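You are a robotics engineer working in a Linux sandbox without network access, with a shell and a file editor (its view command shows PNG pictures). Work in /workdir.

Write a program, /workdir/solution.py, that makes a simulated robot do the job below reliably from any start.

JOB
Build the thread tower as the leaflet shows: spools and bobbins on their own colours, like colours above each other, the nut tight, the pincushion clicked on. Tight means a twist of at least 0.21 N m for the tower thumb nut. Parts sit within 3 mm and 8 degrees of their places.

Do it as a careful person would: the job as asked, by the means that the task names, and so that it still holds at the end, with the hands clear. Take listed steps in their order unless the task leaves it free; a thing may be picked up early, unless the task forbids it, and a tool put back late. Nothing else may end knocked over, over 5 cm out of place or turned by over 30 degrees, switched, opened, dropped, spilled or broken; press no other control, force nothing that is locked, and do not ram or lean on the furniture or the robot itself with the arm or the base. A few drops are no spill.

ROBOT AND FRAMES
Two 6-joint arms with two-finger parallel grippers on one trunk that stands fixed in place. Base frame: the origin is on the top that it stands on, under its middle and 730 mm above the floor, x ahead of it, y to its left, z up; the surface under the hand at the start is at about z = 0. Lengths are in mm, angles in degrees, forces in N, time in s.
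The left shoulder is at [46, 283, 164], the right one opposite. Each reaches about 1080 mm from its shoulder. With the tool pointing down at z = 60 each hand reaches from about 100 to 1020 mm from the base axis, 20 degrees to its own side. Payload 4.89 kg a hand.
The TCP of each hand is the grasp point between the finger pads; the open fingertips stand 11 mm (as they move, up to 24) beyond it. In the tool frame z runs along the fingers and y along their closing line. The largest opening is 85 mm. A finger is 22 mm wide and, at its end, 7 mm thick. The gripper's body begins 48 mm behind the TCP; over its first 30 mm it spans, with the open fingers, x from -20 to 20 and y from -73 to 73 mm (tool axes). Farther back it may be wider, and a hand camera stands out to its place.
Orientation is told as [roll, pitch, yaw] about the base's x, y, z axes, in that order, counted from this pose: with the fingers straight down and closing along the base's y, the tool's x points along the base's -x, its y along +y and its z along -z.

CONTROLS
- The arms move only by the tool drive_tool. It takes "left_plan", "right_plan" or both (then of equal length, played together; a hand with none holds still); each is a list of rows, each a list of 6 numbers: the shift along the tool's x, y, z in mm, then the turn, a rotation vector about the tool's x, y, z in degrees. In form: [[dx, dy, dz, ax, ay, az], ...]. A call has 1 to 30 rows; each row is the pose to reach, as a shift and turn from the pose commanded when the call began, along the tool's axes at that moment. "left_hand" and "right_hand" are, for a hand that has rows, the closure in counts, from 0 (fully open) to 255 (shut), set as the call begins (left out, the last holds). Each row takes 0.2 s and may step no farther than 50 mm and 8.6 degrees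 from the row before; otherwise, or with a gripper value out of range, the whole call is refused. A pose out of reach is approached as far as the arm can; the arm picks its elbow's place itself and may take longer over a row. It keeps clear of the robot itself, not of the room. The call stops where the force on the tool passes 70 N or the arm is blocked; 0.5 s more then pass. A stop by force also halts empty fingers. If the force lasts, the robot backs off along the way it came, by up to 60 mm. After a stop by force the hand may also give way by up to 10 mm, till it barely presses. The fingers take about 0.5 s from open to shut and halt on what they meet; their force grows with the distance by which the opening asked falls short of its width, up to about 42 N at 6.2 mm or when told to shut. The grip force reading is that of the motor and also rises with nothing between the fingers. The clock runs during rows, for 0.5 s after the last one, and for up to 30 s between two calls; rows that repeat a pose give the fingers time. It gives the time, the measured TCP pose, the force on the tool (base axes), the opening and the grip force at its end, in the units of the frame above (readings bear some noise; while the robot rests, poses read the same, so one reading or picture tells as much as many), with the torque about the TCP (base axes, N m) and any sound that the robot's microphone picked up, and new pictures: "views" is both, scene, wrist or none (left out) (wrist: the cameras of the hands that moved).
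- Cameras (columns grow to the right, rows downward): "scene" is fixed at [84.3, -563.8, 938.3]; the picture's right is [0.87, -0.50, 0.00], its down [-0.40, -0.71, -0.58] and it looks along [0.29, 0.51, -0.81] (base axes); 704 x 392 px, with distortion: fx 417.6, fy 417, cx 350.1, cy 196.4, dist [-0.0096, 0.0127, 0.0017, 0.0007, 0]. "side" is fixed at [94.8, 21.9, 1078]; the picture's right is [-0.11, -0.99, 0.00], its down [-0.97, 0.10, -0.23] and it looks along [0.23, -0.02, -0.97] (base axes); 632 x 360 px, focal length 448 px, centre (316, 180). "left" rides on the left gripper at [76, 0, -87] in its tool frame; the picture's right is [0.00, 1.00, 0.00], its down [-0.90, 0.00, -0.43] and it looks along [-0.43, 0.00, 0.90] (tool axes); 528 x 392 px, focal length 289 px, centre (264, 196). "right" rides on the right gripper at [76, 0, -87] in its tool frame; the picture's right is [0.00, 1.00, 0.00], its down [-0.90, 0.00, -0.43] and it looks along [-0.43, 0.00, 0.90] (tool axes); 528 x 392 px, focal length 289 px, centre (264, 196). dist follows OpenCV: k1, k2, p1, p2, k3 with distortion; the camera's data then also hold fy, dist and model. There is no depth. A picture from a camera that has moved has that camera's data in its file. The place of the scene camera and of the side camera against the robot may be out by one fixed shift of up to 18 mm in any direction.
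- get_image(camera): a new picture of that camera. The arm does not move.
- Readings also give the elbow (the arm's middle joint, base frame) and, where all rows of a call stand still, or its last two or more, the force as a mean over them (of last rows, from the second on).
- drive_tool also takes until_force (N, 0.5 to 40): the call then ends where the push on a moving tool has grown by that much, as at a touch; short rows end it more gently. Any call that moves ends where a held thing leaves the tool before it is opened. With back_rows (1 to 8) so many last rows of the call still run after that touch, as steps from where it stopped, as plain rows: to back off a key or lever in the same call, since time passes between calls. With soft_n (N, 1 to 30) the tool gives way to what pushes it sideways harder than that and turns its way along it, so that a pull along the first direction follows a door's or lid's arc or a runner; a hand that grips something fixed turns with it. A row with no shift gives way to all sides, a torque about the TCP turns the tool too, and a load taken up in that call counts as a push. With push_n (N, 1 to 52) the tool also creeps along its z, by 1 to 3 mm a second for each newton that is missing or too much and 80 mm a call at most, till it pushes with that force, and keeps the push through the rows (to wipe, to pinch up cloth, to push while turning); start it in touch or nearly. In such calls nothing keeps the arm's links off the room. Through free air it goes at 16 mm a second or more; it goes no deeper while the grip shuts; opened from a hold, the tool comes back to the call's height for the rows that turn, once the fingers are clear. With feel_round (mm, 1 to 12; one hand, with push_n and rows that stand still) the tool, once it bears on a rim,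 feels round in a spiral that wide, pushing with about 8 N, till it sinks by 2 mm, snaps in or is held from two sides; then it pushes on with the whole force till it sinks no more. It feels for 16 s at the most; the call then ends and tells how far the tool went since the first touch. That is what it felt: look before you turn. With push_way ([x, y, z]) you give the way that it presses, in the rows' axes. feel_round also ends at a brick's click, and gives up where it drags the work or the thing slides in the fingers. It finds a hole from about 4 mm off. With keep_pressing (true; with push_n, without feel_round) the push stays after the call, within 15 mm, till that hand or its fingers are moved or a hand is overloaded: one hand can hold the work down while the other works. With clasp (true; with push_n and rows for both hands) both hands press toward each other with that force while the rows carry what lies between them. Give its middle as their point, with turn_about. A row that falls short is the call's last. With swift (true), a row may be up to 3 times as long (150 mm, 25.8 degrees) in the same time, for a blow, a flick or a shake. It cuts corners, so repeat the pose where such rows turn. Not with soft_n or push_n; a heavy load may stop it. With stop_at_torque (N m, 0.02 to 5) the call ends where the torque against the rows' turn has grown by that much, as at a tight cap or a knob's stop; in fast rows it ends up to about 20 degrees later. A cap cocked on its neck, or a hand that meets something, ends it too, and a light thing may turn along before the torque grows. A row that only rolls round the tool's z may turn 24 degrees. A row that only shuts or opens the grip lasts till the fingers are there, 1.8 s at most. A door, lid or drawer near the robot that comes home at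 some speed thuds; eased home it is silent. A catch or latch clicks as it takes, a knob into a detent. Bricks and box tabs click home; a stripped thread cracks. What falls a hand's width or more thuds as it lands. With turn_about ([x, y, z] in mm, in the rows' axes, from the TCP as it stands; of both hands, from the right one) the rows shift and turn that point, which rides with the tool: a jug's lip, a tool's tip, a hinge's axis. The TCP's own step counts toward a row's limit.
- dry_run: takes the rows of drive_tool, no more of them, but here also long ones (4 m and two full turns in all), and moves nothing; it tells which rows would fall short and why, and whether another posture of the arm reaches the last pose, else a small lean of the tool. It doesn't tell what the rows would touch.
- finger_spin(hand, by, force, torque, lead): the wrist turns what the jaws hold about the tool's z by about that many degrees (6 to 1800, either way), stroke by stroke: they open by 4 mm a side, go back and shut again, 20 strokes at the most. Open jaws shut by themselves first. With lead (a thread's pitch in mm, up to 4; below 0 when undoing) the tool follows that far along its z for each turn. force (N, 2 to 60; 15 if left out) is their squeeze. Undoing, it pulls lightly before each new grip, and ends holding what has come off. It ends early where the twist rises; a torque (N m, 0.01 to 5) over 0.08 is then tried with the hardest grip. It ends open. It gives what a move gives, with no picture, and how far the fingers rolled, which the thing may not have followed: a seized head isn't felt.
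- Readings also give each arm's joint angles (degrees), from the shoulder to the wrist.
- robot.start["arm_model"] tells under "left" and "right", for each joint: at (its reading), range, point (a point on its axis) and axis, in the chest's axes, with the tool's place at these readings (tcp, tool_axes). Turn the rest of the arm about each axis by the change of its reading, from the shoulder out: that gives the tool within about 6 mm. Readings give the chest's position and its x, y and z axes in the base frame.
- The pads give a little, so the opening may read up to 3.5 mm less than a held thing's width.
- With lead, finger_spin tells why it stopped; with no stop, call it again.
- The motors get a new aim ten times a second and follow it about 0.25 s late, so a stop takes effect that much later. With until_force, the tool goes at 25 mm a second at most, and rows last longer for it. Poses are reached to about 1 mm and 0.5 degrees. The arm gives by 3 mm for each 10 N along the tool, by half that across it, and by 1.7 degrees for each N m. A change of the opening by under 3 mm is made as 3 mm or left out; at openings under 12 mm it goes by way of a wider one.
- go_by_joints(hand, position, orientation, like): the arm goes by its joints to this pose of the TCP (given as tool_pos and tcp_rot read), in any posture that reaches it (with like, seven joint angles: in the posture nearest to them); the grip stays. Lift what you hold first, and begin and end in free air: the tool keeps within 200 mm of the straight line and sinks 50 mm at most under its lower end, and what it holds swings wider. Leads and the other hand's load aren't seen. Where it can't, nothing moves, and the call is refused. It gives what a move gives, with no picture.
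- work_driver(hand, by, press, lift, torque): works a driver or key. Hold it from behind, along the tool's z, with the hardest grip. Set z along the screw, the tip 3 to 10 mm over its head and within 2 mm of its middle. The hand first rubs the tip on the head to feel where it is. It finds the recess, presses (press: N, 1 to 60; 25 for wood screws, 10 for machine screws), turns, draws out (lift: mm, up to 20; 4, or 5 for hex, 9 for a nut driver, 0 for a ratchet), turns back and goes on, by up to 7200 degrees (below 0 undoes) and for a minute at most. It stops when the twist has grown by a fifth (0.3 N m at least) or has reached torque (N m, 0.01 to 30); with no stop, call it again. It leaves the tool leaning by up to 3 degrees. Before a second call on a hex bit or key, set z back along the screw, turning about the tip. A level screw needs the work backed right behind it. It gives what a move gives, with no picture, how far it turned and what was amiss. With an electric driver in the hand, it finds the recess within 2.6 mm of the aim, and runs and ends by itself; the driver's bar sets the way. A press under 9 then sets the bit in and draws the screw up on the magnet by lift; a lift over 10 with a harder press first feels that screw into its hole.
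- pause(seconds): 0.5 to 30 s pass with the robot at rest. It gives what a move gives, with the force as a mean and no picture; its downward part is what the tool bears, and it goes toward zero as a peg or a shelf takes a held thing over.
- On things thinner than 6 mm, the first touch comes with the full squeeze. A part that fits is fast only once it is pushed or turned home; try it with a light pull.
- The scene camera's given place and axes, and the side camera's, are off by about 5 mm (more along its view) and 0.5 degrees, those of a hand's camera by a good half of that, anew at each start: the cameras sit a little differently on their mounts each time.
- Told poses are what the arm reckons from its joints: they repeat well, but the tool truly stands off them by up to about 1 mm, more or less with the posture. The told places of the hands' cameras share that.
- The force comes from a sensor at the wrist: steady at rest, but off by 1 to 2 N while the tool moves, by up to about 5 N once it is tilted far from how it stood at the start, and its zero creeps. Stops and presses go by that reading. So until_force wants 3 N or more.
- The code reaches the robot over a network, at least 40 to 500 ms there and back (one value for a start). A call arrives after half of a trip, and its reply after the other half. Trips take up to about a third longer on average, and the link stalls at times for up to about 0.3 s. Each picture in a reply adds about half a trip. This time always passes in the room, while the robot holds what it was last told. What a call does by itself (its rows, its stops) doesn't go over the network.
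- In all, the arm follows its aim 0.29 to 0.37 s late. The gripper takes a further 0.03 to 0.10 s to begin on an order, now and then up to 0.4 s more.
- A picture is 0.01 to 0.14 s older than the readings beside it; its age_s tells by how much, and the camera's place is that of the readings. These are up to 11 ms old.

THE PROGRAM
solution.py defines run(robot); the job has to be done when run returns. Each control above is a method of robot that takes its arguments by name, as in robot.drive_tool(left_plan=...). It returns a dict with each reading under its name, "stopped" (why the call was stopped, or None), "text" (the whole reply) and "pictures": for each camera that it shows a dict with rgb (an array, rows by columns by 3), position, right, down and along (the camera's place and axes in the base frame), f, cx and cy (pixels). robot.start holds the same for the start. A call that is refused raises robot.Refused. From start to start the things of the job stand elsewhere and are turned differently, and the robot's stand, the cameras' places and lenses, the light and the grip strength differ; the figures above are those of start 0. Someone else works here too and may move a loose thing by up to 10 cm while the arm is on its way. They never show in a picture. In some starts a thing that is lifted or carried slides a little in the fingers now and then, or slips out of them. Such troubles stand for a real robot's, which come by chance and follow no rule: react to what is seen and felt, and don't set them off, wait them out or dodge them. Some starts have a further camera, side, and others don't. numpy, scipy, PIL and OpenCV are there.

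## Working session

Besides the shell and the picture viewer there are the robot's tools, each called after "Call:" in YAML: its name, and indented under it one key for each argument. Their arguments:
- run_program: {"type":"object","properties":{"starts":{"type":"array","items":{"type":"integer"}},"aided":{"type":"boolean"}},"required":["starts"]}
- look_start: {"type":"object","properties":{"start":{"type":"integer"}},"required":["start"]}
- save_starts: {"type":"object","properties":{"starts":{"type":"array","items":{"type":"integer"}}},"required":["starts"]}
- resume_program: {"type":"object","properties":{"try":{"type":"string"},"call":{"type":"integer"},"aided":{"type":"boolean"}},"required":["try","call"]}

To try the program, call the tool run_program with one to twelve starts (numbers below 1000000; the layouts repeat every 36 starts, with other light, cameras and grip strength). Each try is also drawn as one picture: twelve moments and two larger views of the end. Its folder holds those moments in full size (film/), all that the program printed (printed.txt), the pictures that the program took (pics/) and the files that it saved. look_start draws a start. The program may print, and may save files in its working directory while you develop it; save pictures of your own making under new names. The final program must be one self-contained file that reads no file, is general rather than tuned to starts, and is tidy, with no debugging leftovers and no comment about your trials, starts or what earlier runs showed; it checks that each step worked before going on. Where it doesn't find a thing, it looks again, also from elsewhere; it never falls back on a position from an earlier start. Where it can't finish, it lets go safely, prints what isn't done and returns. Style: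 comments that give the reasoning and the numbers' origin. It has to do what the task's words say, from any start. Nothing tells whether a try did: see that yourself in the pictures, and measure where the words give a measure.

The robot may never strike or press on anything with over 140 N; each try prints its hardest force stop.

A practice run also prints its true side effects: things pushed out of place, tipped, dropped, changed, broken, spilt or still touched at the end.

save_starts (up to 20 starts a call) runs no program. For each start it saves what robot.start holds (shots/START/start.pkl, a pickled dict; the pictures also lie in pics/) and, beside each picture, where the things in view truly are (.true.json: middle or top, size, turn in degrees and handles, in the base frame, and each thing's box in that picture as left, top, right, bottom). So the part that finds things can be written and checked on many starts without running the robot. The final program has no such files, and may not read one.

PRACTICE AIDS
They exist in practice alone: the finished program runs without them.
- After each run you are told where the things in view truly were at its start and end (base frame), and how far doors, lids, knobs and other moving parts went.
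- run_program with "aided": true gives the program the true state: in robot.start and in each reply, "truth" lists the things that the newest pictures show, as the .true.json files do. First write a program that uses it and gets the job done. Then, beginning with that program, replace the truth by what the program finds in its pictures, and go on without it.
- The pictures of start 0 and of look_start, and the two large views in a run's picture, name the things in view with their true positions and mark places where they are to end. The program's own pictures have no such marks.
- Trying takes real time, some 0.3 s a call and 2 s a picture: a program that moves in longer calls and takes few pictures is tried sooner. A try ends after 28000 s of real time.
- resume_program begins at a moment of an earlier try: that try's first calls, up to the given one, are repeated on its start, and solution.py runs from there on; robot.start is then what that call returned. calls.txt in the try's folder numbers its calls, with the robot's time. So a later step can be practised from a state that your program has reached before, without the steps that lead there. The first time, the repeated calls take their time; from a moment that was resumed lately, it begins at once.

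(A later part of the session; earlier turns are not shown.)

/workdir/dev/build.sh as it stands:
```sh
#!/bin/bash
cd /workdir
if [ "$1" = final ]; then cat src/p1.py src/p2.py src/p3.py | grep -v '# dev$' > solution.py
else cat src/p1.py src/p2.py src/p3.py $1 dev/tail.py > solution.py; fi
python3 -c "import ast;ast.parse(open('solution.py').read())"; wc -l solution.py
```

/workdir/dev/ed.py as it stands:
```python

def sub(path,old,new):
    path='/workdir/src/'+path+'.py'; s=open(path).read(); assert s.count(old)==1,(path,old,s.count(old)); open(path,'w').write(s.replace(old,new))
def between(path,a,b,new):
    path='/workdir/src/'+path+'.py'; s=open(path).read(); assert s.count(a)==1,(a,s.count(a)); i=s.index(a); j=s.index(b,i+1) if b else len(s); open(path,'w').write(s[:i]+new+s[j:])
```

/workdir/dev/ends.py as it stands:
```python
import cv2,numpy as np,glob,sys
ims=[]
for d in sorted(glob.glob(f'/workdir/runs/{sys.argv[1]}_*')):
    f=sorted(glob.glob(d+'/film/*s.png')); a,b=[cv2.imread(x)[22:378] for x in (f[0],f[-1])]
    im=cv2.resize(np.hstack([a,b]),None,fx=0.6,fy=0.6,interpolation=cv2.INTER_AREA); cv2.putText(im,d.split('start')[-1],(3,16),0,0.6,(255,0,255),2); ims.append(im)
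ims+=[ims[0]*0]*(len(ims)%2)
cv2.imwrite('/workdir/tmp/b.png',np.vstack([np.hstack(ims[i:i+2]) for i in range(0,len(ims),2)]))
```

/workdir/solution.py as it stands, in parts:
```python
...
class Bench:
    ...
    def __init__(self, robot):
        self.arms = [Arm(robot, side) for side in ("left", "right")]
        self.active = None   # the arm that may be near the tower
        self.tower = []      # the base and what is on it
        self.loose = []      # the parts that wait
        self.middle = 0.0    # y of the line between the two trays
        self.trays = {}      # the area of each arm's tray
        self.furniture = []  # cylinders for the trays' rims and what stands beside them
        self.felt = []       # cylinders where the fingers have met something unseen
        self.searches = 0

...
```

```bash
cd /workdir && python3 - <<'E'
import sys; sys.path.insert(0,'dev')
from ed import *
sub('p3','''        self.active = None   # the arm that may be near the tower
        self.tower = []      # the base and what is on it
        self.loose = []      # the parts that wait
        self.middle = 0.0    # y of the line between the two trays
        self.trays = {}      # the area of each arm's tray
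        self.furniture = []  # cylinders for the trays' rims and what stands beside them
        self.felt = []       # cylinders where the fingers have met something unseen
''','''        self.active = self.arms[0]  # the arm that may be near the tower
        self.tower = []             # the base and what is on it
        self.loose = []             # the parts that wait
        self.middle = 0.0           # y of the line between the two trays
        self.trays = {}             # the area of each arm's tray
        self.furniture = []         # cylinders for the trays' rims and what stands beside them
        self.felt = []              # cylinders where the fingers have met something unseen
''')
E
dev/build.sh final; awk 'length>120' solution.py; grep -n -i -E "trace|truth|extras|open\(|pickle|start [0-9]|trial|earlier|debug|dev" solution.py; python3 -m pyflakes solution.py 2>&1 | head; sed -n 288,330p solution.py; python3 dev/ends.py 044
```

```text
1780 solution.py
python3.13: No module named pyflakes
        slope, steps = norm(profile[:, 4:] - profile[:, :-4], axis=2), steps[3:-3]
        before, middle, after = slope[:, :-2], slope[:, 1:-1], slope[:, 2:]
        merit = np.sqrt(middle) * (middle >= before) * (middle > after) * np.exp(-0.5 * (steps / reach) ** 2)
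        best = np.arange(len(pixels)), merit.argmax(1)
        bend = np.minimum(before[best] - 2 * middle[best] + after[best], -1e-6)
        found = merit[best] > 0
        distance = np.where(found, steps[best[1]] + 0.125 * (before[best] - after[best]) / bend, 0)
        return distance, np.clip(1.5 * self.across(pixels + distance[:, None] * normals, normals), 0, 1) * found

    def across(self, pixels, normals):
        """1 where a clear edge crosses the normal squarely, -1 where it runs along it."""
        return (self.field.take(self.cells(*pixels.T)) * (normals[:, 0] - 1j * normals[:, 1]) ** 2).real


def fit_outlines(views, outlines, to_cameras, spread, reach):
    """Find the numbers for which the outlines lie on the pictures' edges.

    to_cameras(numbers) gives the part's pose in each camera; the numbers start at 0 and are
    expected within spread.  Returns them and the share of the outlines that found its edge.
    """
    numbers, spread = np.zeros(len(spread)), np.asarray(spread, float)
    used = [index for index, edges in enumerate(outlines) if edges.shape[1]]
    if not used:
        return numbers, 0.0
    ends = np.cumsum([outlines[index].shape[1] for index in used])[:-1]

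    def project(values, ahead=0.0):
        poses = to_cameras(values)
        return np.vstack([views[index].pixels(apply(poses[index], outlines[index][0] + ahead * outlines[index][1]))
                          for index in used])

    for span in np.geomspace(reach, 1.5, 5):
        pixels = project(numbers)
        normals = (project(numbers, 0.001) - pixels)[:, ::-1] * [1, -1]
        normals /= norm(normals, axis=1, keepdims=True) + 1e-12
        distance, clarity = np.hstack([views[index].nearest_edges(*piece, span) for index, *piece
                                       in zip(used, np.split(pixels, ends), np.split(normals, ends))])
        slopes = np.stack([((project(numbers + 0.01 * unit) - pixels) * normals).sum(1) / 0.01
                           for unit in np.eye(len(numbers))], 1)
        step = np.zeros(len(numbers))
        for scale in span / np.array([1, 2, 3, 4, 4]):
            # An edge is good to half a pixel; one far from what the others say hardly counts.
            weight = clarity / (1 + ((distance - slopes @ step) / scale) ** 2) ** 2 / 0.5 ** 2
```

View /workdir/tmp/b.png

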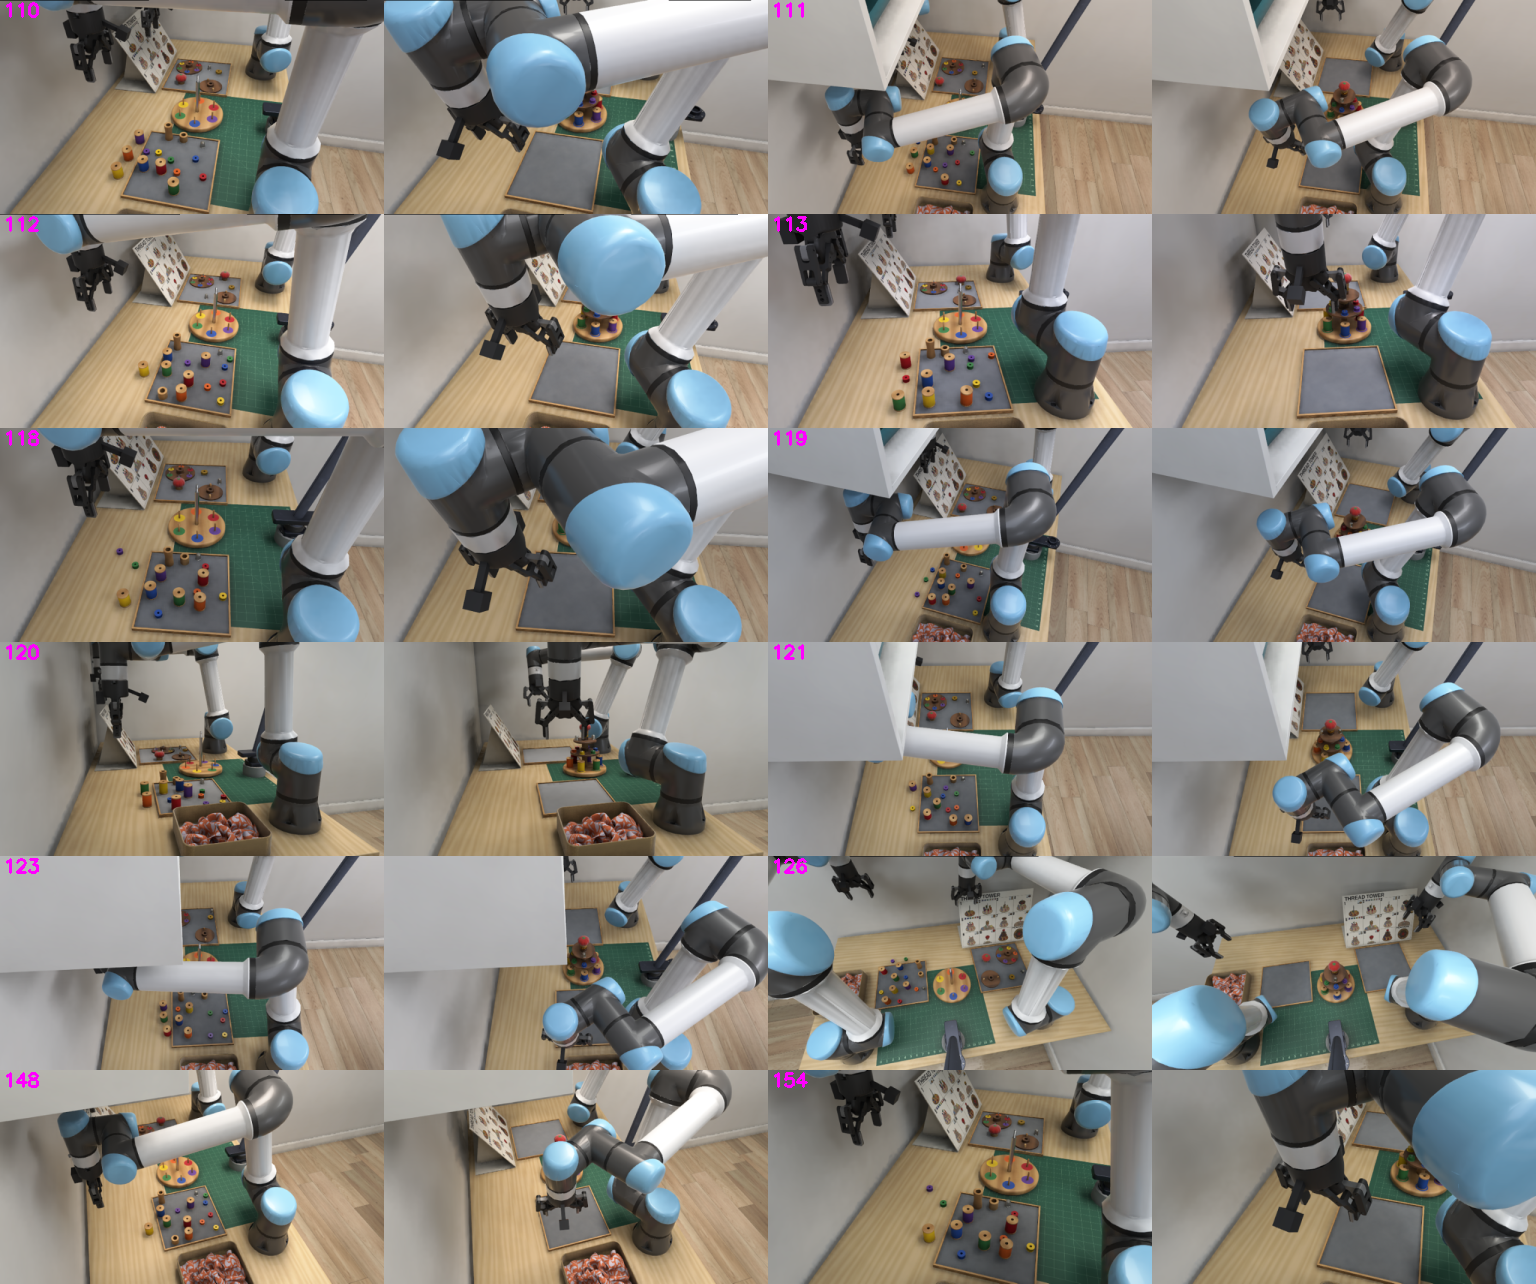

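Call:
run_program:
  starts: [20,21,22,23,24,25,26,27,28,29,30,31]

```text
start 20: the program ran to its end; ended at 1446 s after 716 calls; force stops 0; side effects: none; picture: runs/045_start20/film.png
truly, at the start (base frame, mm): thread tower base middle [375.0, -97.0, 93.0], turned 6.0 degrees; wooden spool middle [422.0, 276.0, 30.0], turned -90.0 degrees; matching bobbin middle [257.0, 116.0, 13.0], turned 166.0 degrees; wooden spool middle [337.0, 206.0, 30.0], turned -74.0 degrees; matching bobbin middle [487.0, 229.0, 6.0], turned 85.0 degrees; wooden spool middle [486.0, 168.0, 23.0], turned -119.0 degrees; matching bobbin middle [289.0, 204.0, 13.0], turned 134.0 degrees; wooden spool middle [312.0, 259.0, 30.0], turned 180.0 degrees; matching bobbin middle [221.0, 146.0, 13.0], turned -94.0 degrees; wooden spool middle [422.0, 210.0, 30.0], turned -90.0 degrees; matching bobbin middle [410.0, 167.0, 13.0], turned 130.0 degrees; wooden spool middle [358.0, 144.0, 30.0], turned -90.0 degrees; matching bobbin middle [220.0, 250.0, 13.0], turned -104.0 degrees; long column middle [374.0, 79.0, 39.0], turned -30.0 degrees; short column middle [308.0, 67.0, 21.0], turned -155.0 degrees; bobbin tier middle [412.0, -432.0, 20.0], turned -90.0 degrees
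truly, at the end (base frame, mm): thread tower base middle [375.0, -96.0, 93.0], turned 6.0 degrees; wooden spool middle [415.0, -153.0, 45.0], turned -89.0 degrees; matching bobbin middle [405.0, -137.0, 100.0], turned 161.0 degrees; wooden spool middle [444.0, -89.0, 45.0], turned -73.0 degrees; matching bobbin middle [424.0, -91.0, 100.0], turned 111.0 degrees; wooden spool middle [403.0, -32.0, 45.0], turned -114.0 degrees; matching bobbin middle [396.0, -50.0, 100.0], turned 135.0 degrees; wooden spool middle [333.0, -40.0, 45.0], turned 180.0 degrees; matching bobbin middle [346.0, -56.0, 100.0], turned -125.0 degrees; wooden spool middle [305.0, -104.0, 45.0], turned -90.0 degrees; matching bobbin middle [326.0, -101.0, 100.0], turned -64.0 degrees; wooden spool middle [346.0, -160.0, 45.0], turned -99.0 degrees; matching bobbin middle [354.0, -142.0, 100.0], turned 174.0 degrees; long column middle [374.0, -96.0, 54.0], turned -31.0 degrees; short column middle [375.0, -96.0, 126.0], turned -157.0 degrees; bobbin tier middle [375.0, -96.0, 99.0], turned 6.0 degrees
Trouble: the bobbin tier has been moved.
Trouble: the bobbin tier slipped out of the fingers.
Trouble: the blue bobbin slipped out of the fingers.
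Trouble: the pincushion hasn't clicked on.
The thread tower is built.

start 21: the program ran to its end; ended at 1014 s after 518 calls; force stops 0; side effects: none; picture: runs/045_start21/film.png
truly, at the start (base frame, mm): thread tower base middle [225.0, 59.0, 93.0], turned 178.0 degrees; wooden spool middle [226.0, 399.0, 30.0], turned 136.0 degrees; matching bobbin middle [227.0, 326.0, 13.0], turned -23.0 degrees; wooden spool middle [481.0, 285.0, 23.0], turned 37.0 degrees; matching bobbin middle [296.0, 360.0, 13.0], turned -90.0 degrees; wooden spool middle [478.0, 412.0, 23.0], turned 92.0 degrees; matching bobbin middle [369.0, 284.0, 13.0], turned -34.0 degrees; wooden spool middle [358.0, 360.0, 30.0], turned -90.0 degrees; matching bobbin middle [276.0, 300.0, 13.0], turned 160.0 degrees; wooden spool middle [422.0, 360.0, 30.0], turned -90.0 degrees; matching bobbin middle [310.0, 397.0, 13.0], turned 131.0 degrees; wooden spool middle [323.0, 307.0, 30.0], turned -179.0 degrees; matching bobbin middle [475.0, 352.0, 6.0], turned -126.0 degrees; long column middle [415.0, 232.0, 39.0], turned -90.0 degrees; short column middle [342.0, 232.0, 21.0], turned -90.0 degrees; bobbin tier middle [412.0, -282.0, 20.0], turned -90.0 degrees
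truly, at the end (base frame, mm): thread tower base middle [225.0, 59.0, 93.0], turned 178.0 degrees; wooden spool middle [192.0, 121.0, 45.0], turned -154.0 degrees; matching bobbin middle [202.0, 104.0, 100.0], turned -62.0 degrees; wooden spool middle [155.0, 61.0, 45.0], turned 62.0 degrees; matching bobbin middle [175.0, 61.0, 100.0], turned -4.0 degrees; wooden spool middle [188.0, 0.0, 45.0], turned 92.0 degrees; matching bobbin middle [199.0, 17.0, 100.0], turned -34.0 degrees; wooden spool middle [259.0, -3.0, 45.0], turned -89.0 degrees; matching bobbin middle [249.0, 16.0, 100.0], turned 156.0 degrees; wooden spool middle [296.0, 57.0, 45.0], turned -90.0 degrees; matching bobbin middle [276.0, 58.0, 100.0], turned 132.0 degrees; wooden spool middle [263.0, 119.0, 45.0], turned -179.0 degrees; matching bobbin middle [252.0, 102.0, 100.0], turned -101.0 degrees; long column middle [225.0, 60.0, 54.0], turned -102.0 degrees; short column middle [226.0, 59.0, 126.0], turned -92.0 degrees; bobbin tier middle [225.0, 60.0, 99.0], turned 178.0 degrees
Trouble: the jaws didn't get hold of the red bobbin.
Trouble: the left arm was held up: stopped in row 7 (left hand): the arm was blocked (arm near the robot's body); the commanded pose is now the measured one.
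The thread tower is built.

start 22: the program ran to its end; ended at 1017 s after 522 calls; force stops 0; side effects: none; picture: runs/045_start22/film.png
truly, at the start (base frame, mm): thread tower base middle [301.0, 2.0, 93.0], turned -93.0 degrees; wooden spool middle [422.0, 376.0, 30.0], turned -90.0 degrees; matching bobbin middle [238.0, 310.0, 13.0], turned -90.0 degrees; wooden spool middle [365.0, 244.0, 30.0], turned -3.0 degrees; matching bobbin middle [492.0, 348.0, 6.0], turned 39.0 degrees; wooden spool middle [422.0, 244.0, 30.0], turned -90.0 degrees; matching bobbin middle [289.0, 329.0, 13.0], turned 121.0 degrees; wooden spool middle [491.0, 261.0, 23.0], turned -141.0 degrees; matching bobbin middle [336.0, 294.0, 13.0], turned -135.0 degrees; wooden spool middle [422.0, 310.0, 30.0], turned -90.0 degrees; matching bobbin middle [492.0, 204.0, 6.0], turned -176.0 degrees; wooden spool middle [296.0, 244.0, 30.0], turned 88.0 degrees; matching bobbin middle [234.0, 360.0, 13.0], turned -148.0 degrees; long column middle [415.0, 182.0, 39.0], turned -90.0 degrees; short column middle [325.0, 172.0, 21.0], turned 167.0 degrees; bobbin tier middle [405.0, -332.0, 20.0], turned -91.0 degrees
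truly, at the end (base frame, mm): thread tower base middle [301.0, 2.0, 93.0], turned -93.0 degrees; wooden spool middle [239.0, -29.0, 45.0], turned -89.0 degrees; matching bobbin middle [256.0, -20.0, 100.0], turned 156.0 degrees; wooden spool middle [298.0, -68.0, 45.0], turned -2.0 degrees; matching bobbin middle [298.0, -48.0, 100.0], turned 12.0 degrees; wooden spool middle [360.0, -36.0, 45.0], turned -110.0 degrees; matching bobbin middle [343.0, -25.0, 100.0], turned 120.0 degrees; wooden spool middle [364.0, 34.0, 45.0], turned -161.0 degrees; matching bobbin middle [345.0, 26.0, 100.0], turned -135.0 degrees; wooden spool middle [305.0, 72.0, 45.0], turned -90.0 degrees; matching bobbin middle [304.0, 52.0, 100.0], turned -157.0 degrees; wooden spool middle [243.0, 41.0, 45.0], turned 91.0 degrees; matching bobbin middle [259.0, 30.0, 100.0], turned -32.0 degrees; long column middle [301.0, 3.0, 54.0], turned -89.0 degrees; short column middle [301.0, 3.0, 126.0], turned 168.0 degrees; bobbin tier middle [301.0, 2.0, 99.0], turned -93.0 degrees
Trouble: the thimble has been moved.
The thread tower is built.

start 23: the program ran to its end; ended at 999 s after 548 calls; force stops 0; side effects: none; picture: runs/045_start23/film.png
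truly, at the start (base frame, mm): thread tower base middle [362.0, -41.0, 93.0], turned -85.0 degrees; wooden spool middle [495.0, 302.0, 23.0], turned -118.0 degrees; matching bobbin middle [303.0, 225.0, 13.0], turned 56.0 degrees; wooden spool middle [358.0, 326.0, 30.0], turned -90.0 degrees; matching bobbin middle [344.0, 278.0, 13.0], turned 130.0 degrees; wooden spool middle [391.0, 179.0, 30.0], turned -75.0 degrees; matching bobbin middle [238.0, 326.0, 13.0], turned -90.0 degrees; wooden spool middle [425.0, 257.0, 30.0], turned -83.0 degrees; matching bobbin middle [302.0, 170.0, 13.0], turned 32.0 degrees; wooden spool middle [494.0, 222.0, 23.0], turned -116.0 degrees; matching bobbin middle [238.0, 194.0, 13.0], turned -90.0 degrees; wooden spool middle [364.0, 229.0, 30.0], turned -93.0 degrees; matching bobbin middle [296.0, 326.0, 13.0], turned -90.0 degrees; long column middle [435.0, 119.0, 39.0], turned -101.0 degrees; short column middle [342.0, 132.0, 21.0], turned -90.0 degrees; bobbin tier middle [412.0, -382.0, 20.0], turned -90.0 degrees
truly, at the end (base frame, mm): thread tower base middle [362.0, -41.0, 93.0], turned -85.0 degrees; wooden spool middle [304.0, -80.0, 45.0], turned -118.0 degrees; matching bobbin middle [322.0, -69.0, 100.0], turned 58.0 degrees; wooden spool middle [367.0, -110.0, 45.0], turned -90.0 degrees; matching bobbin middle [366.0, -90.0, 100.0], turned 129.0 degrees; wooden spool middle [425.0, -71.0, 45.0], turned -71.0 degrees; matching bobbin middle [407.0, -63.0, 100.0], turned -85.0 degrees; wooden spool middle [420.0, -1.0, 45.0], turned -85.0 degrees; matching bobbin middle [403.0, -13.0, 100.0], turned 115.0 degrees; wooden spool middle [356.0, 28.0, 45.0], turned -115.0 degrees; matching bobbin middle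 [359.0, 8.0, 100.0], turned -90.0 degrees; wooden spool middle [299.0, -11.0, 45.0], turned -92.0 degrees; matching bobbin middle [317.0, -20.0, 100.0], turned -152.0 degrees; long column middle [362.0, -41.0, 54.0], turned -106.0 degrees; short column middle [362.0, -41.0, 126.0], turned -92.0 degrees; bobbin tier middle [362.0, -41.0, 99.0], turned -86.0 degrees
Trouble: the blue bobbin has been moved.
The thread tower is built.

start 24: the program ran to its end; ended at 913 s after 527 calls; force stops 0; side effects: none; picture: runs/045_start24/film.png
truly, at the start (base frame, mm): thread tower base middle [320.0, -40.0, 93.0], turned -90.0 degrees; wooden spool middle [492.0, 186.0, 23.0], turned -161.0 degrees; matching bobbin middle [336.0, 279.0, 13.0], turned 120.0 degrees; wooden spool middle [489.0, 330.0, 23.0], turned 180.0 degrees; matching bobbin middle [421.0, 311.0, 13.0], turned -110.0 degrees; wooden spool middle [422.0, 194.0, 30.0], turned -90.0 degrees; matching bobbin middle [271.0, 281.0, 13.0], turned 52.0 degrees; wooden spool middle [491.0, 271.0, 23.0], turned -132.0 degrees; matching bobbin middle [296.0, 194.0, 13.0], turned -90.0 degrees; wooden spool middle [298.0, 329.0, 30.0], turned 175.0 degrees; matching bobbin middle [220.0, 263.0, 13.0], turned 101.0 degrees; wooden spool middle [360.0, 227.0, 30.0], turned -153.0 degrees; matching bobbin middle [380.0, 271.0, 13.0], turned -93.0 degrees; long column middle [301.0, 115.0, 39.0], turned -180.0 degrees; short column middle [368.0, 142.0, 21.0], turned 61.0 degrees; bobbin tier middle [412.0, -382.0, 20.0], turned -90.0 degrees
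truly, at the end (base frame, mm): thread tower base middle [320.0, -40.0, 93.0], turned -90.0 degrees; wooden spool middle [259.0, -74.0, 45.0], turned -163.0 degrees; matching bobbin middle [276.0, -63.0, 100.0], turned 119.0 degrees; wooden spool middle [319.0, -110.0, 45.0], turned 156.0 degrees; matching bobbin middle [317.0, -90.0, 100.0], turned -163.0 degrees; wooden spool middle [380.0, -75.0, 45.0], turned -91.0 degrees; matching bobbin middle [362.0, -66.0, 100.0], turned 49.0 degrees; wooden spool middle [380.0, -5.0, 45.0], turned -116.0 degrees; matching bobbin middle [364.0, -17.0, 100.0], turned -91.0 degrees; wooden spool middle [320.0, 30.0, 45.0], turned 176.0 degrees; matching bobbin middle [322.0, 10.0, 100.0], turned 93.0 degrees; wooden spool middle [260.0, -5.0, 45.0], turned -153.0 degrees; matching bobbin middle [278.0, -13.0, 100.0], turned -93.0 degrees; long column middle [320.0, -40.0, 54.0], turned 167.0 degrees; short column middle [320.0, -40.0, 126.0], turned 61.0 degrees; bobbin tier middle [320.0, -40.0, 99.0], turned -92.0 degrees
The thread tower is built.

start 25: the program ran to its end; ended at 968 s after 522 calls; force stops 0; side effects: none; picture: runs/045_start25/film.png
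truly, at the start (base frame, mm): thread tower base middle [276.0, -85.0, 93.0], turned 6.0 degrees; wooden spool middle [407.0, 217.0, 30.0], turned -15.0 degrees; matching bobbin middle [336.0, 236.0, 13.0], turned 71.0 degrees; wooden spool middle [263.0, 139.0, 30.0], turned 103.0 degrees; matching bobbin middle [368.0, 277.0, 13.0], turned -24.0 degrees; wooden spool middle [347.0, 125.0, 30.0], turned 175.0 degrees; matching bobbin middle [233.0, 203.0, 13.0], turned -137.0 degrees; wooden spool middle [495.0, 275.0, 23.0], turned -86.0 degrees; matching bobbin middle [387.0, 168.0, 13.0], turned 178.0 degrees; wooden spool middle [394.0, 126.0, 30.0], turned 7.0 degrees; matching bobbin middle [351.0, 194.0, 13.0], turned 97.0 degrees; wooden spool middle [483.0, 212.0, 23.0], turned -121.0 degrees; matching bobbin middle [485.0, 151.0, 6.0], turned -170.0 degrees; long column middle [415.0, 82.0, 39.0], turned -90.0 degrees; short column middle [324.0, 69.0, 21.0], turned -12.0 degrees; bobbin tier middle [412.0, -432.0, 20.0], turned -90.0 degrees
truly, at the end (base frame, mm): thread tower base middle [276.0, -85.0, 93.0], turned 6.0 degrees; wooden spool middle [317.0, -142.0, 45.0], turned -15.0 degrees; matching bobbin middle [305.0, -126.0, 100.0], turned 71.0 degrees; wooden spool middle [346.0, -78.0, 45.0], turned 98.0 degrees; matching bobbin middle [326.0, -81.0, 100.0], turned 14.0 degrees; wooden spool middle [305.0, -21.0, 45.0], turned 175.0 degrees; matching bobbin middle [297.0, -40.0, 100.0], turned -109.0 degrees; wooden spool middle [235.0, -29.0, 45.0], turned -87.0 degrees; matching bobbin middle [248.0, -45.0, 100.0], turned 154.0 degrees; wooden spool middle [207.0, -93.0, 45.0], turned 12.0 degrees; matching bobbin middle [227.0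, -90.0, 100.0], turned 68.0 degrees; wooden spool middle [248.0, -149.0, 45.0], turned -120.0 degrees; matching bobbin middle [255.0, -131.0, 100.0], turned -151.0 degrees; long column middle [276.0, -85.0, 54.0], turned -90.0 degrees; short column middle [276.0, -86.0, 126.0], turned -15.0 degrees; bobbin tier middle [276.0, -85.0, 99.0], turned 5.0 degrees
Trouble: the purple spool has been moved.
The thread tower is built.

start 26: the program ran to its end; ended at 903 s after 496 calls; force stops 0; side effects: none; picture: runs/045_start26/film.png
truly, at the start (base frame, mm): thread tower base middle [323.0, -44.0, 93.0], turned -96.0 degrees; wooden spool middle [481.0, 309.0, 23.0], turned 79.0 degrees; matching bobbin middle [223.0, 272.0, 13.0], turned -176.0 degrees; wooden spool middle [358.0, 326.0, 30.0], turned -90.0 degrees; matching bobbin middle [348.0, 204.0, 13.0], turned -14.0 degrees; wooden spool middle [401.0, 197.0, 30.0], turned -139.0 degrees; matching bobbin middle [424.0, 263.0, 13.0], turned 5.0 degrees; wooden spool middle [489.0, 190.0, 23.0], turned 43.0 degrees; matching bobbin middle [262.0, 315.0, 13.0], turned -6.0 degrees; wooden spool middle [407.0, 323.0, 30.0], turned -145.0 degrees; matching bobbin middle [313.0, 330.0, 13.0], turned -84.0 degrees; wooden spool middle [481.0, 252.0, 23.0], turned -158.0 degrees; matching bobbin middle [377.0, 258.0, 13.0], turned 180.0 degrees; long column middle [415.0, 132.0, 39.0], turned -90.0 degrees; short column middle [342.0, 132.0, 21.0], turned -90.0 degrees; bobbin tier middle [412.0, -382.0, 20.0], turned -90.0 degrees
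truly, at the end (base frame, mm): thread tower base middle [323.0, -44.0, 93.0], turned -96.0 degrees; wooden spool middle [260.0, -72.0, 45.0], turned 77.0 degrees; matching bobbin middle [277.0, -64.0, 100.0], turned 57.0 degrees; wooden spool middle [316.0, -113.0, 45.0], turned -90.0 degrees; matching bobbin middle [317.0, -93.0, 100.0], turned -17.0 degrees; wooden spool middle [380.0, -84.0, 45.0], turned -139.0 degrees; matching bobbin middle [364.0, -73.0, 100.0], turned 1.0 degrees; wooden spool middle [387.0, -15.0, 45.0], turned 43.0 degrees; matching bobbin middle [369.0, -23.0, 100.0], turned -7.0 degrees; wooden spool middle [331.0, 26.0, 45.0], turned -149.0 degrees; matching bobbin middle [328.0, 6.0, 100.0], turned -115.0 degrees; wooden spool middle [267.0, -3.0, 45.0], turned -169.0 degrees; matching bobbin middle [283.0, -15.0, 100.0], turned 159.0 degrees; long column middle [323.0, -44.0, 54.0], turned -90.0 degrees; short column middle [324.0, -44.0, 126.0], turned -92.0 degrees; bobbin tier middle [323.0, -44.0, 99.0], turned -96.0 degrees
The thread tower is built.

start 27: the program ran to its end; ended at 1297 s after 602 calls; force stops 0; side effects: none; picture: runs/045_start27/film.png
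truly, at the start (base frame, mm): thread tower base middle [308.0, -37.0, 93.0], turned -95.0 degrees; wooden spool middle [422.0, 257.0, 30.0], turned 73.0 degrees; matching bobbin middle [228.0, 231.0, 13.0], turned 70.0 degrees; wooden spool middle [358.0, 326.0, 30.0], turned -90.0 degrees; matching bobbin middle [296.0, 260.0, 13.0], turned -90.0 degrees; wooden spool middle [422.0, 194.0, 30.0], turned -90.0 degrees; matching bobbin middle [238.0, 326.0, 13.0], turned -90.0 degrees; wooden spool middle [493.0, 189.0, 23.0], turned -176.0 degrees; matching bobbin middle [289.0, 211.0, 13.0], turned -178.0 degrees; wooden spool middle [491.0, 289.0, 23.0], turned -100.0 degrees; matching bobbin middle [351.0, 219.0, 13.0], turned 168.0 degrees; wooden spool middle [368.0, 264.0, 30.0], turned -2.0 degrees; matching bobbin middle [409.0, 316.0, 13.0], turned 6.0 degrees; long column middle [389.0, 143.0, 39.0], turned 47.0 degrees; short column middle [334.0, 143.0, 21.0], turned -34.0 degrees; bobbin tier middle [412.0, -382.0, 20.0], turned -90.0 degrees
truly, at the end (base frame, mm): thread tower base middle [307.0, -37.0, 93.0], turned -95.0 degrees; wooden spool middle [244.0, -66.0, 45.0], turned 76.0 degrees; matching bobbin middle [263.0, -59.0, 100.0], turned -4.0 degrees; wooden spool middle [301.0, -107.0, 45.0], turned -90.0 degrees; matching bobbin middle [304.0, -86.0, 100.0], turned -91.0 degrees; wooden spool middle [365.0, -78.0, 45.0], turned -89.0 degrees; matching bobbin middle [349.0, -66.0, 100.0], turned -96.0 degrees; wooden spool middle [371.0, -8.0, 45.0], turned -176.0 degrees; matching bobbin middle [353.0, -16.0, 100.0], turned -179.0 degrees; wooden spool middle [315.0, 32.0, 45.0], turned -124.0 degrees; matching bobbin middle [312.0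, 13.0, 100.0], turned 167.0 degrees; wooden spool middle [251.0, 4.0, 45.0], turned -2.0 degrees; matching bobbin middle [267.0, -9.0, 100.0], turned -26.0 degrees; long column middle [307.0, -37.0, 54.0], turned 46.0 degrees; short column middle [307.0, -38.0, 126.0], turned -35.0 degrees; bobbin tier middle [308.0, -37.0, 99.0], turned -95.0 degrees
Trouble: the thimble has been moved.
The thread tower is built.

start 28: the program ran to its end; ended at 997 s after 535 calls; force stops 0; side effects: none; picture: runs/045_start28/film.png
truly, at the start (base frame, mm): thread tower base middle [212.0, 10.0, 93.0], turned 87.0 degrees; wooden spool middle [384.0, 360.0, 30.0], turned 17.0 degrees; matching bobbin middle [300.0, 225.0, 13.0], turned 19.0 degrees; wooden spool middle [441.0, 367.0, 23.0], turned 77.0 degrees; matching bobbin middle [359.0, 305.0, 13.0], turned 68.0 degrees; wooden spool middle [445.0, 206.0, 23.0], turned -166.0 degrees; matching bobbin middle [177.0, 379.0, 13.0], turned -144.0 degrees; wooden spool middle [344.0, 255.0, 30.0], turned -93.0 degrees; matching bobbin middle [240.0, 272.0, 13.0], turned -42.0 degrees; wooden spool middle [297.0, 323.0, 30.0], turned -77.0 degrees; matching bobbin middle [194.0, 288.0, 13.0], turned 14.0 degrees; wooden spool middle [434.0, 296.0, 23.0], turned -10.0 degrees; matching bobbin middle [246.0, 376.0, 13.0], turned -90.0 degrees; long column middle [365.0, 182.0, 39.0], turned -90.0 degrees; short column middle [292.0, 182.0, 21.0], turned -90.0 degrees; bobbin tier middle [362.0, -332.0, 20.0], turned -90.0 degrees
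truly, at the end (base frame, mm): thread tower base middle [212.0, 9.0, 93.0], turned 87.0 degrees; wooden spool middle [274.0, 40.0, 45.0], turned 21.0 degrees; matching bobbin middle [256.0, 31.0, 100.0], turned 21.0 degrees; wooden spool middle [215.0, 79.0, 45.0], turned 53.0 degrees; matching bobbin middle [215.0, 59.0, 100.0], turned 67.0 degrees; wooden spool middle [153.0, 48.0, 45.0], turned -166.0 degrees; matching bobbin middle [170.0, 37.0, 100.0], turned -79.0 degrees; wooden spool middle [149.0, -22.0, 45.0], turned -91.0 degrees; matching bobbin middle [167.0, -13.0, 100.0], turned -80.0 degrees; wooden spool middle [208.0, -61.0, 45.0], turned -73.0 degrees; matching bobbin middle [209.0, -40.0, 100.0], turned 10.0 degrees; wooden spool middle [270.0, -29.0, 45.0], turned -5.0 degrees; matching bobbin middle [253.0, -18.0, 100.0], turned -86.0 degrees; long column middle [212.0, 10.0, 54.0], turned -89.0 degrees; short column middle [211.0, 9.0, 126.0], turned -89.0 degrees; bobbin tier middle [212.0, 10.0, 99.0], turned 86.0 degrees
Trouble: the left arm has no clear way.
The thread tower is built.

start 29: the program ran to its end; ended at 1000 s after 526 calls; force stops 0; side effects: none; picture: runs/045_start29/film.png
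truly, at the start (base frame, mm): thread tower base middle [342.0, -34.0, 93.0], turned 8.0 degrees; wooden spool middle [493.0, 189.0, 23.0], turned -140.0 degrees; matching bobbin middle [238.0, 260.0, 13.0], turned -90.0 degrees; wooden spool middle [358.0, 326.0, 30.0], turned -90.0 degrees; matching bobbin middle [331.0, 284.0, 13.0], turned -2.0 degrees; wooden spool middle [384.0, 191.0, 30.0], turned 152.0 degrees; matching bobbin middle [238.0, 326.0, 13.0], turned -90.0 degrees; wooden spool middle [493.0, 267.0, 23.0], turned -35.0 degrees; matching bobbin middle [488.0, 331.0, 6.0], turned 111.0 degrees; wooden spool middle [422.0, 260.0, 30.0], turned -90.0 degrees; matching bobbin middle [276.0, 262.0, 13.0], turned -160.0 degrees; wooden spool middle [420.0, 334.0, 30.0], turned -122.0 degrees; matching bobbin middle [367.0, 240.0, 13.0], turned 178.0 degrees; long column middle [383.0, 143.0, 39.0], turned -4.0 degrees; short column middle [302.0, 136.0, 21.0], turned -81.0 degrees; bobbin tier middle [412.0, -382.0, 20.0], turned -90.0 degrees
truly, at the end (base frame, mm): thread tower base middle [342.0, -34.0, 93.0], turned 7.0 degrees; wooden spool middle [384.0, -90.0, 45.0], turned -140.0 degrees; matching bobbin middle [372.0, -74.0, 100.0], turned -105.0 degrees; wooden spool middle [411.0, -24.0, 45.0], turned -90.0 degrees; matching bobbin middle [392.0, -28.0, 100.0], turned -2.0 degrees; wooden spool middle [368.0, 30.0, 45.0], turned 152.0 degrees; matching bobbin middle [362.0, 12.0, 100.0], turned -61.0 degrees; wooden spool middle [299.0, 21.0, 45.0], turned -35.0 degrees; matching bobbin middle [312.0, 6.0, 100.0], turned -174.0 degrees; wooden spool middle [273.0, -44.0, 45.0], turned -90.0 degrees; matching bobbin middle [292.0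, -40.0, 100.0], turned -161.0 degrees; wooden spool middle [315.0, -99.0, 45.0], turned -131.0 degrees; matching bobbin middle [322.0, -81.0, 100.0], turned 176.0 degrees; long column middle [342.0, -35.0, 54.0], turned -7.0 degrees; short column middle [342.0, -34.0, 126.0], turned -80.0 degrees; bobbin tier middle [342.0, -34.0, 99.0], turned 7.0 degrees
Trouble: the orange spool has been moved.
The thread tower is built.

start 30: the program ran to its end; ended at 1153 s after 615 calls; force stops 0; side effects: none; picture: runs/045_start30/film.png
truly, at the start (base frame, mm): thread tower base middle [322.0, 51.0, 93.0], turned -94.0 degrees; wooden spool middle [306.0, 407.0, 30.0], turned -80.0 degrees; matching bobbin middle [228.0, 350.0, 13.0], turned -106.0 degrees; wooden spool middle [240.0, 409.0, 30.0], turned 117.0 degrees; matching bobbin middle [372.0, 305.0, 13.0], turned 55.0 degrees; wooden spool middle [377.0, 424.0, 30.0], turned 102.0 degrees; matching bobbin middle [237.0, 251.0, 13.0], turned -91.0 degrees; wooden spool middle [410.0, 375.0, 30.0], turned 170.0 degrees; matching bobbin middle [479.0, 290.0, 6.0], turned 4.0 degrees; wooden spool middle [316.0, 288.0, 30.0], turned -120.0 degrees; matching bobbin middle [266.0, 290.0, 13.0], turned -60.0 degrees; wooden spool middle [557.0, 281.0, 23.0], turned 168.0 degrees; matching bobbin middle [368.0, 381.0, 13.0], turned 91.0 degrees; long column middle [415.0, 232.0, 39.0], turned -90.0 degrees; short column middle [319.0, 215.0, 21.0], turned 54.0 degrees; bobbin tier middle [412.0, -282.0, 20.0], turned -90.0 degrees
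truly, at the end (base frame, mm): thread tower base middle [322.0, 51.0, 93.0], turned -94.0 degrees; wooden spool middle [260.0, 21.0, 45.0], turned -79.0 degrees; matching bobbin middle [277.0, 29.0, 100.0], turned -177.0 degrees; wooden spool middle [317.0, -18.0, 45.0], turned 113.0 degrees; matching bobbin middle [318.0, 1.0, 100.0], turned 53.0 degrees; wooden spool middle [381.0, 12.0, 45.0], turned 101.0 degrees; matching bobbin middle [363.0, 23.0, 100.0], turned -91.0 degrees; wooden spool middle [385.0, 81.0, 45.0], turned 170.0 degrees; matching bobbin middle [367.0, 73.0, 100.0], turned -8.0 degrees; wooden spool middle [328.0, 121.0, 45.0], turned -121.0 degrees; matching bobbin middle [326.0, 100.0, 100.0], turned -47.0 degrees; wooden spool middle [264.0, 91.0, 45.0], turned 168.0 degrees; matching bobbin middle [280.0, 79.0, 100.0], turned 44.0 degrees; long column middle [322.0, 51.0, 54.0], turned -86.0 degrees; short column middle [322.0, 51.0, 126.0], turned 47.0 degrees; bobbin tier middle [322.0, 51.0, 99.0], turned -95.0 degrees
Trouble: the yellow spool has been moved.
The thread tower is built.

start 31: the program ran to its end; ended at 1102 s after 523 calls; force stops 0; side effects: none; picture: runs/045_start31/film.png
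truly, at the start (base frame, mm): thread tower base middle [324.0, -24.0, 93.0], turned -90.0 degrees; wooden spool middle [352.0, 330.0, 30.0], turned -30.0 degrees; matching bobbin middle [336.0, 259.0, 13.0], turned -38.0 degrees; wooden spool middle [494.0, 176.0, 23.0], turned -54.0 degrees; matching bobbin middle [277.0, 230.0, 13.0], turned 17.0 degrees; wooden spool middle [419.0, 310.0, 30.0], turned -24.0 degrees; matching bobbin middle [439.0, 204.0, 13.0], turned -89.0 degrees; wooden spool middle [490.0, 273.0, 23.0], turned 2.0 degrees; matching bobbin middle [262.0, 169.0, 13.0], turned -71.0 degrees; wooden spool middle [422.0, 260.0, 30.0], turned -90.0 degrees; matching bobbin middle [224.0, 178.0, 13.0], turned -168.0 degrees; wooden spool middle [358.0, 194.0, 30.0], turned -90.0 degrees; matching bobbin middle [278.0, 314.0, 13.0], turned -6.0 degrees; long column middle [407.0, 124.0, 39.0], turned 7.0 degrees; short column middle [304.0, 117.0, 21.0], turned 24.0 degrees; bobbin tier middle [412.0, -382.0, 20.0], turned -90.0 degrees
truly, at the end (base frame, mm): thread tower base middle [324.0, -24.0, 93.0], turned -90.0 degrees; wooden spool middle [263.0, -59.0, 45.0], turned -30.0 degrees; matching bobbin middle [281.0, -48.0, 100.0], turned -40.0 degrees; wooden spool middle [324.0, -94.0, 45.0], turned -70.0 degrees; matching bobbin middle [324.0, -74.0, 100.0], turned 17.0 degrees; wooden spool middle [385.0, -58.0, 45.0], turned -21.0 degrees; matching bobbin middle [367.0, -49.0, 100.0], turned -84.0 degrees; wooden spool middle [384.0, 11.0, 45.0], turned 2.0 degrees; matching bobbin middle [367.0, 1.0, 100.0], turned -22.0 degrees; wooden spool middle [324.0, 46.0, 45.0], turned -90.0 degrees; matching bobbin middle [324.0, 26.0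, 100.0], turned -89.0 degrees; wooden spool middle [263.0, 11.0, 45.0], turned -90.0 degrees; matching bobbin middle [281.0, 2.0, 100.0], turned -104.0 degrees; long column middle [324.0, -24.0, 54.0], turned 5.0 degrees; short column middle [324.0, -24.0, 126.0], turned 16.0 degrees; bobbin tier middle [324.0, -24.0, 99.0], turned -90.0 degrees
Trouble: the thimble has been moved.
The thread tower is built.
```

```bash
cd /workdir && cp solution.py tmp/final_045.py && cp -r src tmp/src_v10 && ls runs/045_start20; head -c 900 runs/045_start20/calls.txt; echo ...; tail -5 runs/045_start20/calls.txt | cut -c1-300; ls runs/045_start20/pics | tail -4; cat runs/045_start20/pics/$(ls runs/045_start20/pics | grep json | tail -1) | tr -d ' \n' | cut -c1-600
```

```text
calls.txt
film
film.png
pics
printed.txt
solution.py
1 1.1 s drive_tool
2 2.7 s drive_tool
3 3.8 s drive_tool
4 5.5 s drive_tool
5 5.8 s dry_run
6 9.3 s drive_tool
7 9.6 s dry_run
8 12.9 s drive_tool
9 14.0 s drive_tool
10 14.5 s dry_run
11 17.2 s drive_tool
12 18.3 s drive_tool
13 18.9 s dry_run
14 22.0 s drive_tool
15 23.1 s drive_tool
16 23.6 s dry_run
17 26.9 s drive_tool
18 28.1 s drive_tool
19 28.6 s dry_run
20 31.1 s drive_tool
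21 32.2 s drive_tool
22 32.7 s dry_run
23 35.2 s drive_tool
24 36.3 s drive_tool
25 36.8 s dry_run
26 38.8 s drive_tool
27 39.9 s drive_tool
28 40.4 s dry_run
29 43.0 s drive_tool
30 44.1 s drive_tool
31 49.6 s dry_run
32 51.5 s drive_tool
33 51.9 s dry_run
34 56.0 s drive_tool
35 57.1 s drive_tool
36 57.8 s dry_run
37 60.5 s drive_tool
38 61.6 s drive_tool
39 62.1 s dry_run
40 65.2 s drive_tool
41 66.3 s drive_tool
42 66.7 s dry_run
43 70.1 s drive_tool
44 71.2 s drive_tool
45 71.8 s dry_run
46 74.3 s drive_...
712 1437.1 s dry_run
713 1440.4 s drive_tool
714 1441.5 s drive_tool
715 1442.7 s dry_run
716 1445.8 s drive_tool
774_right.json
774_right.png
777_right.json
777_right.png
{"position":[521.9,-96.9,349.9],"right":[-0.001,-1.0,-0.0],"down":[-0.8128,0.0008,0.5826],"along":[-0.5826,0.0006,-0.8128],"f":289.1,"cx":264.0,"cy":196.0,"age_s":0.018}
```

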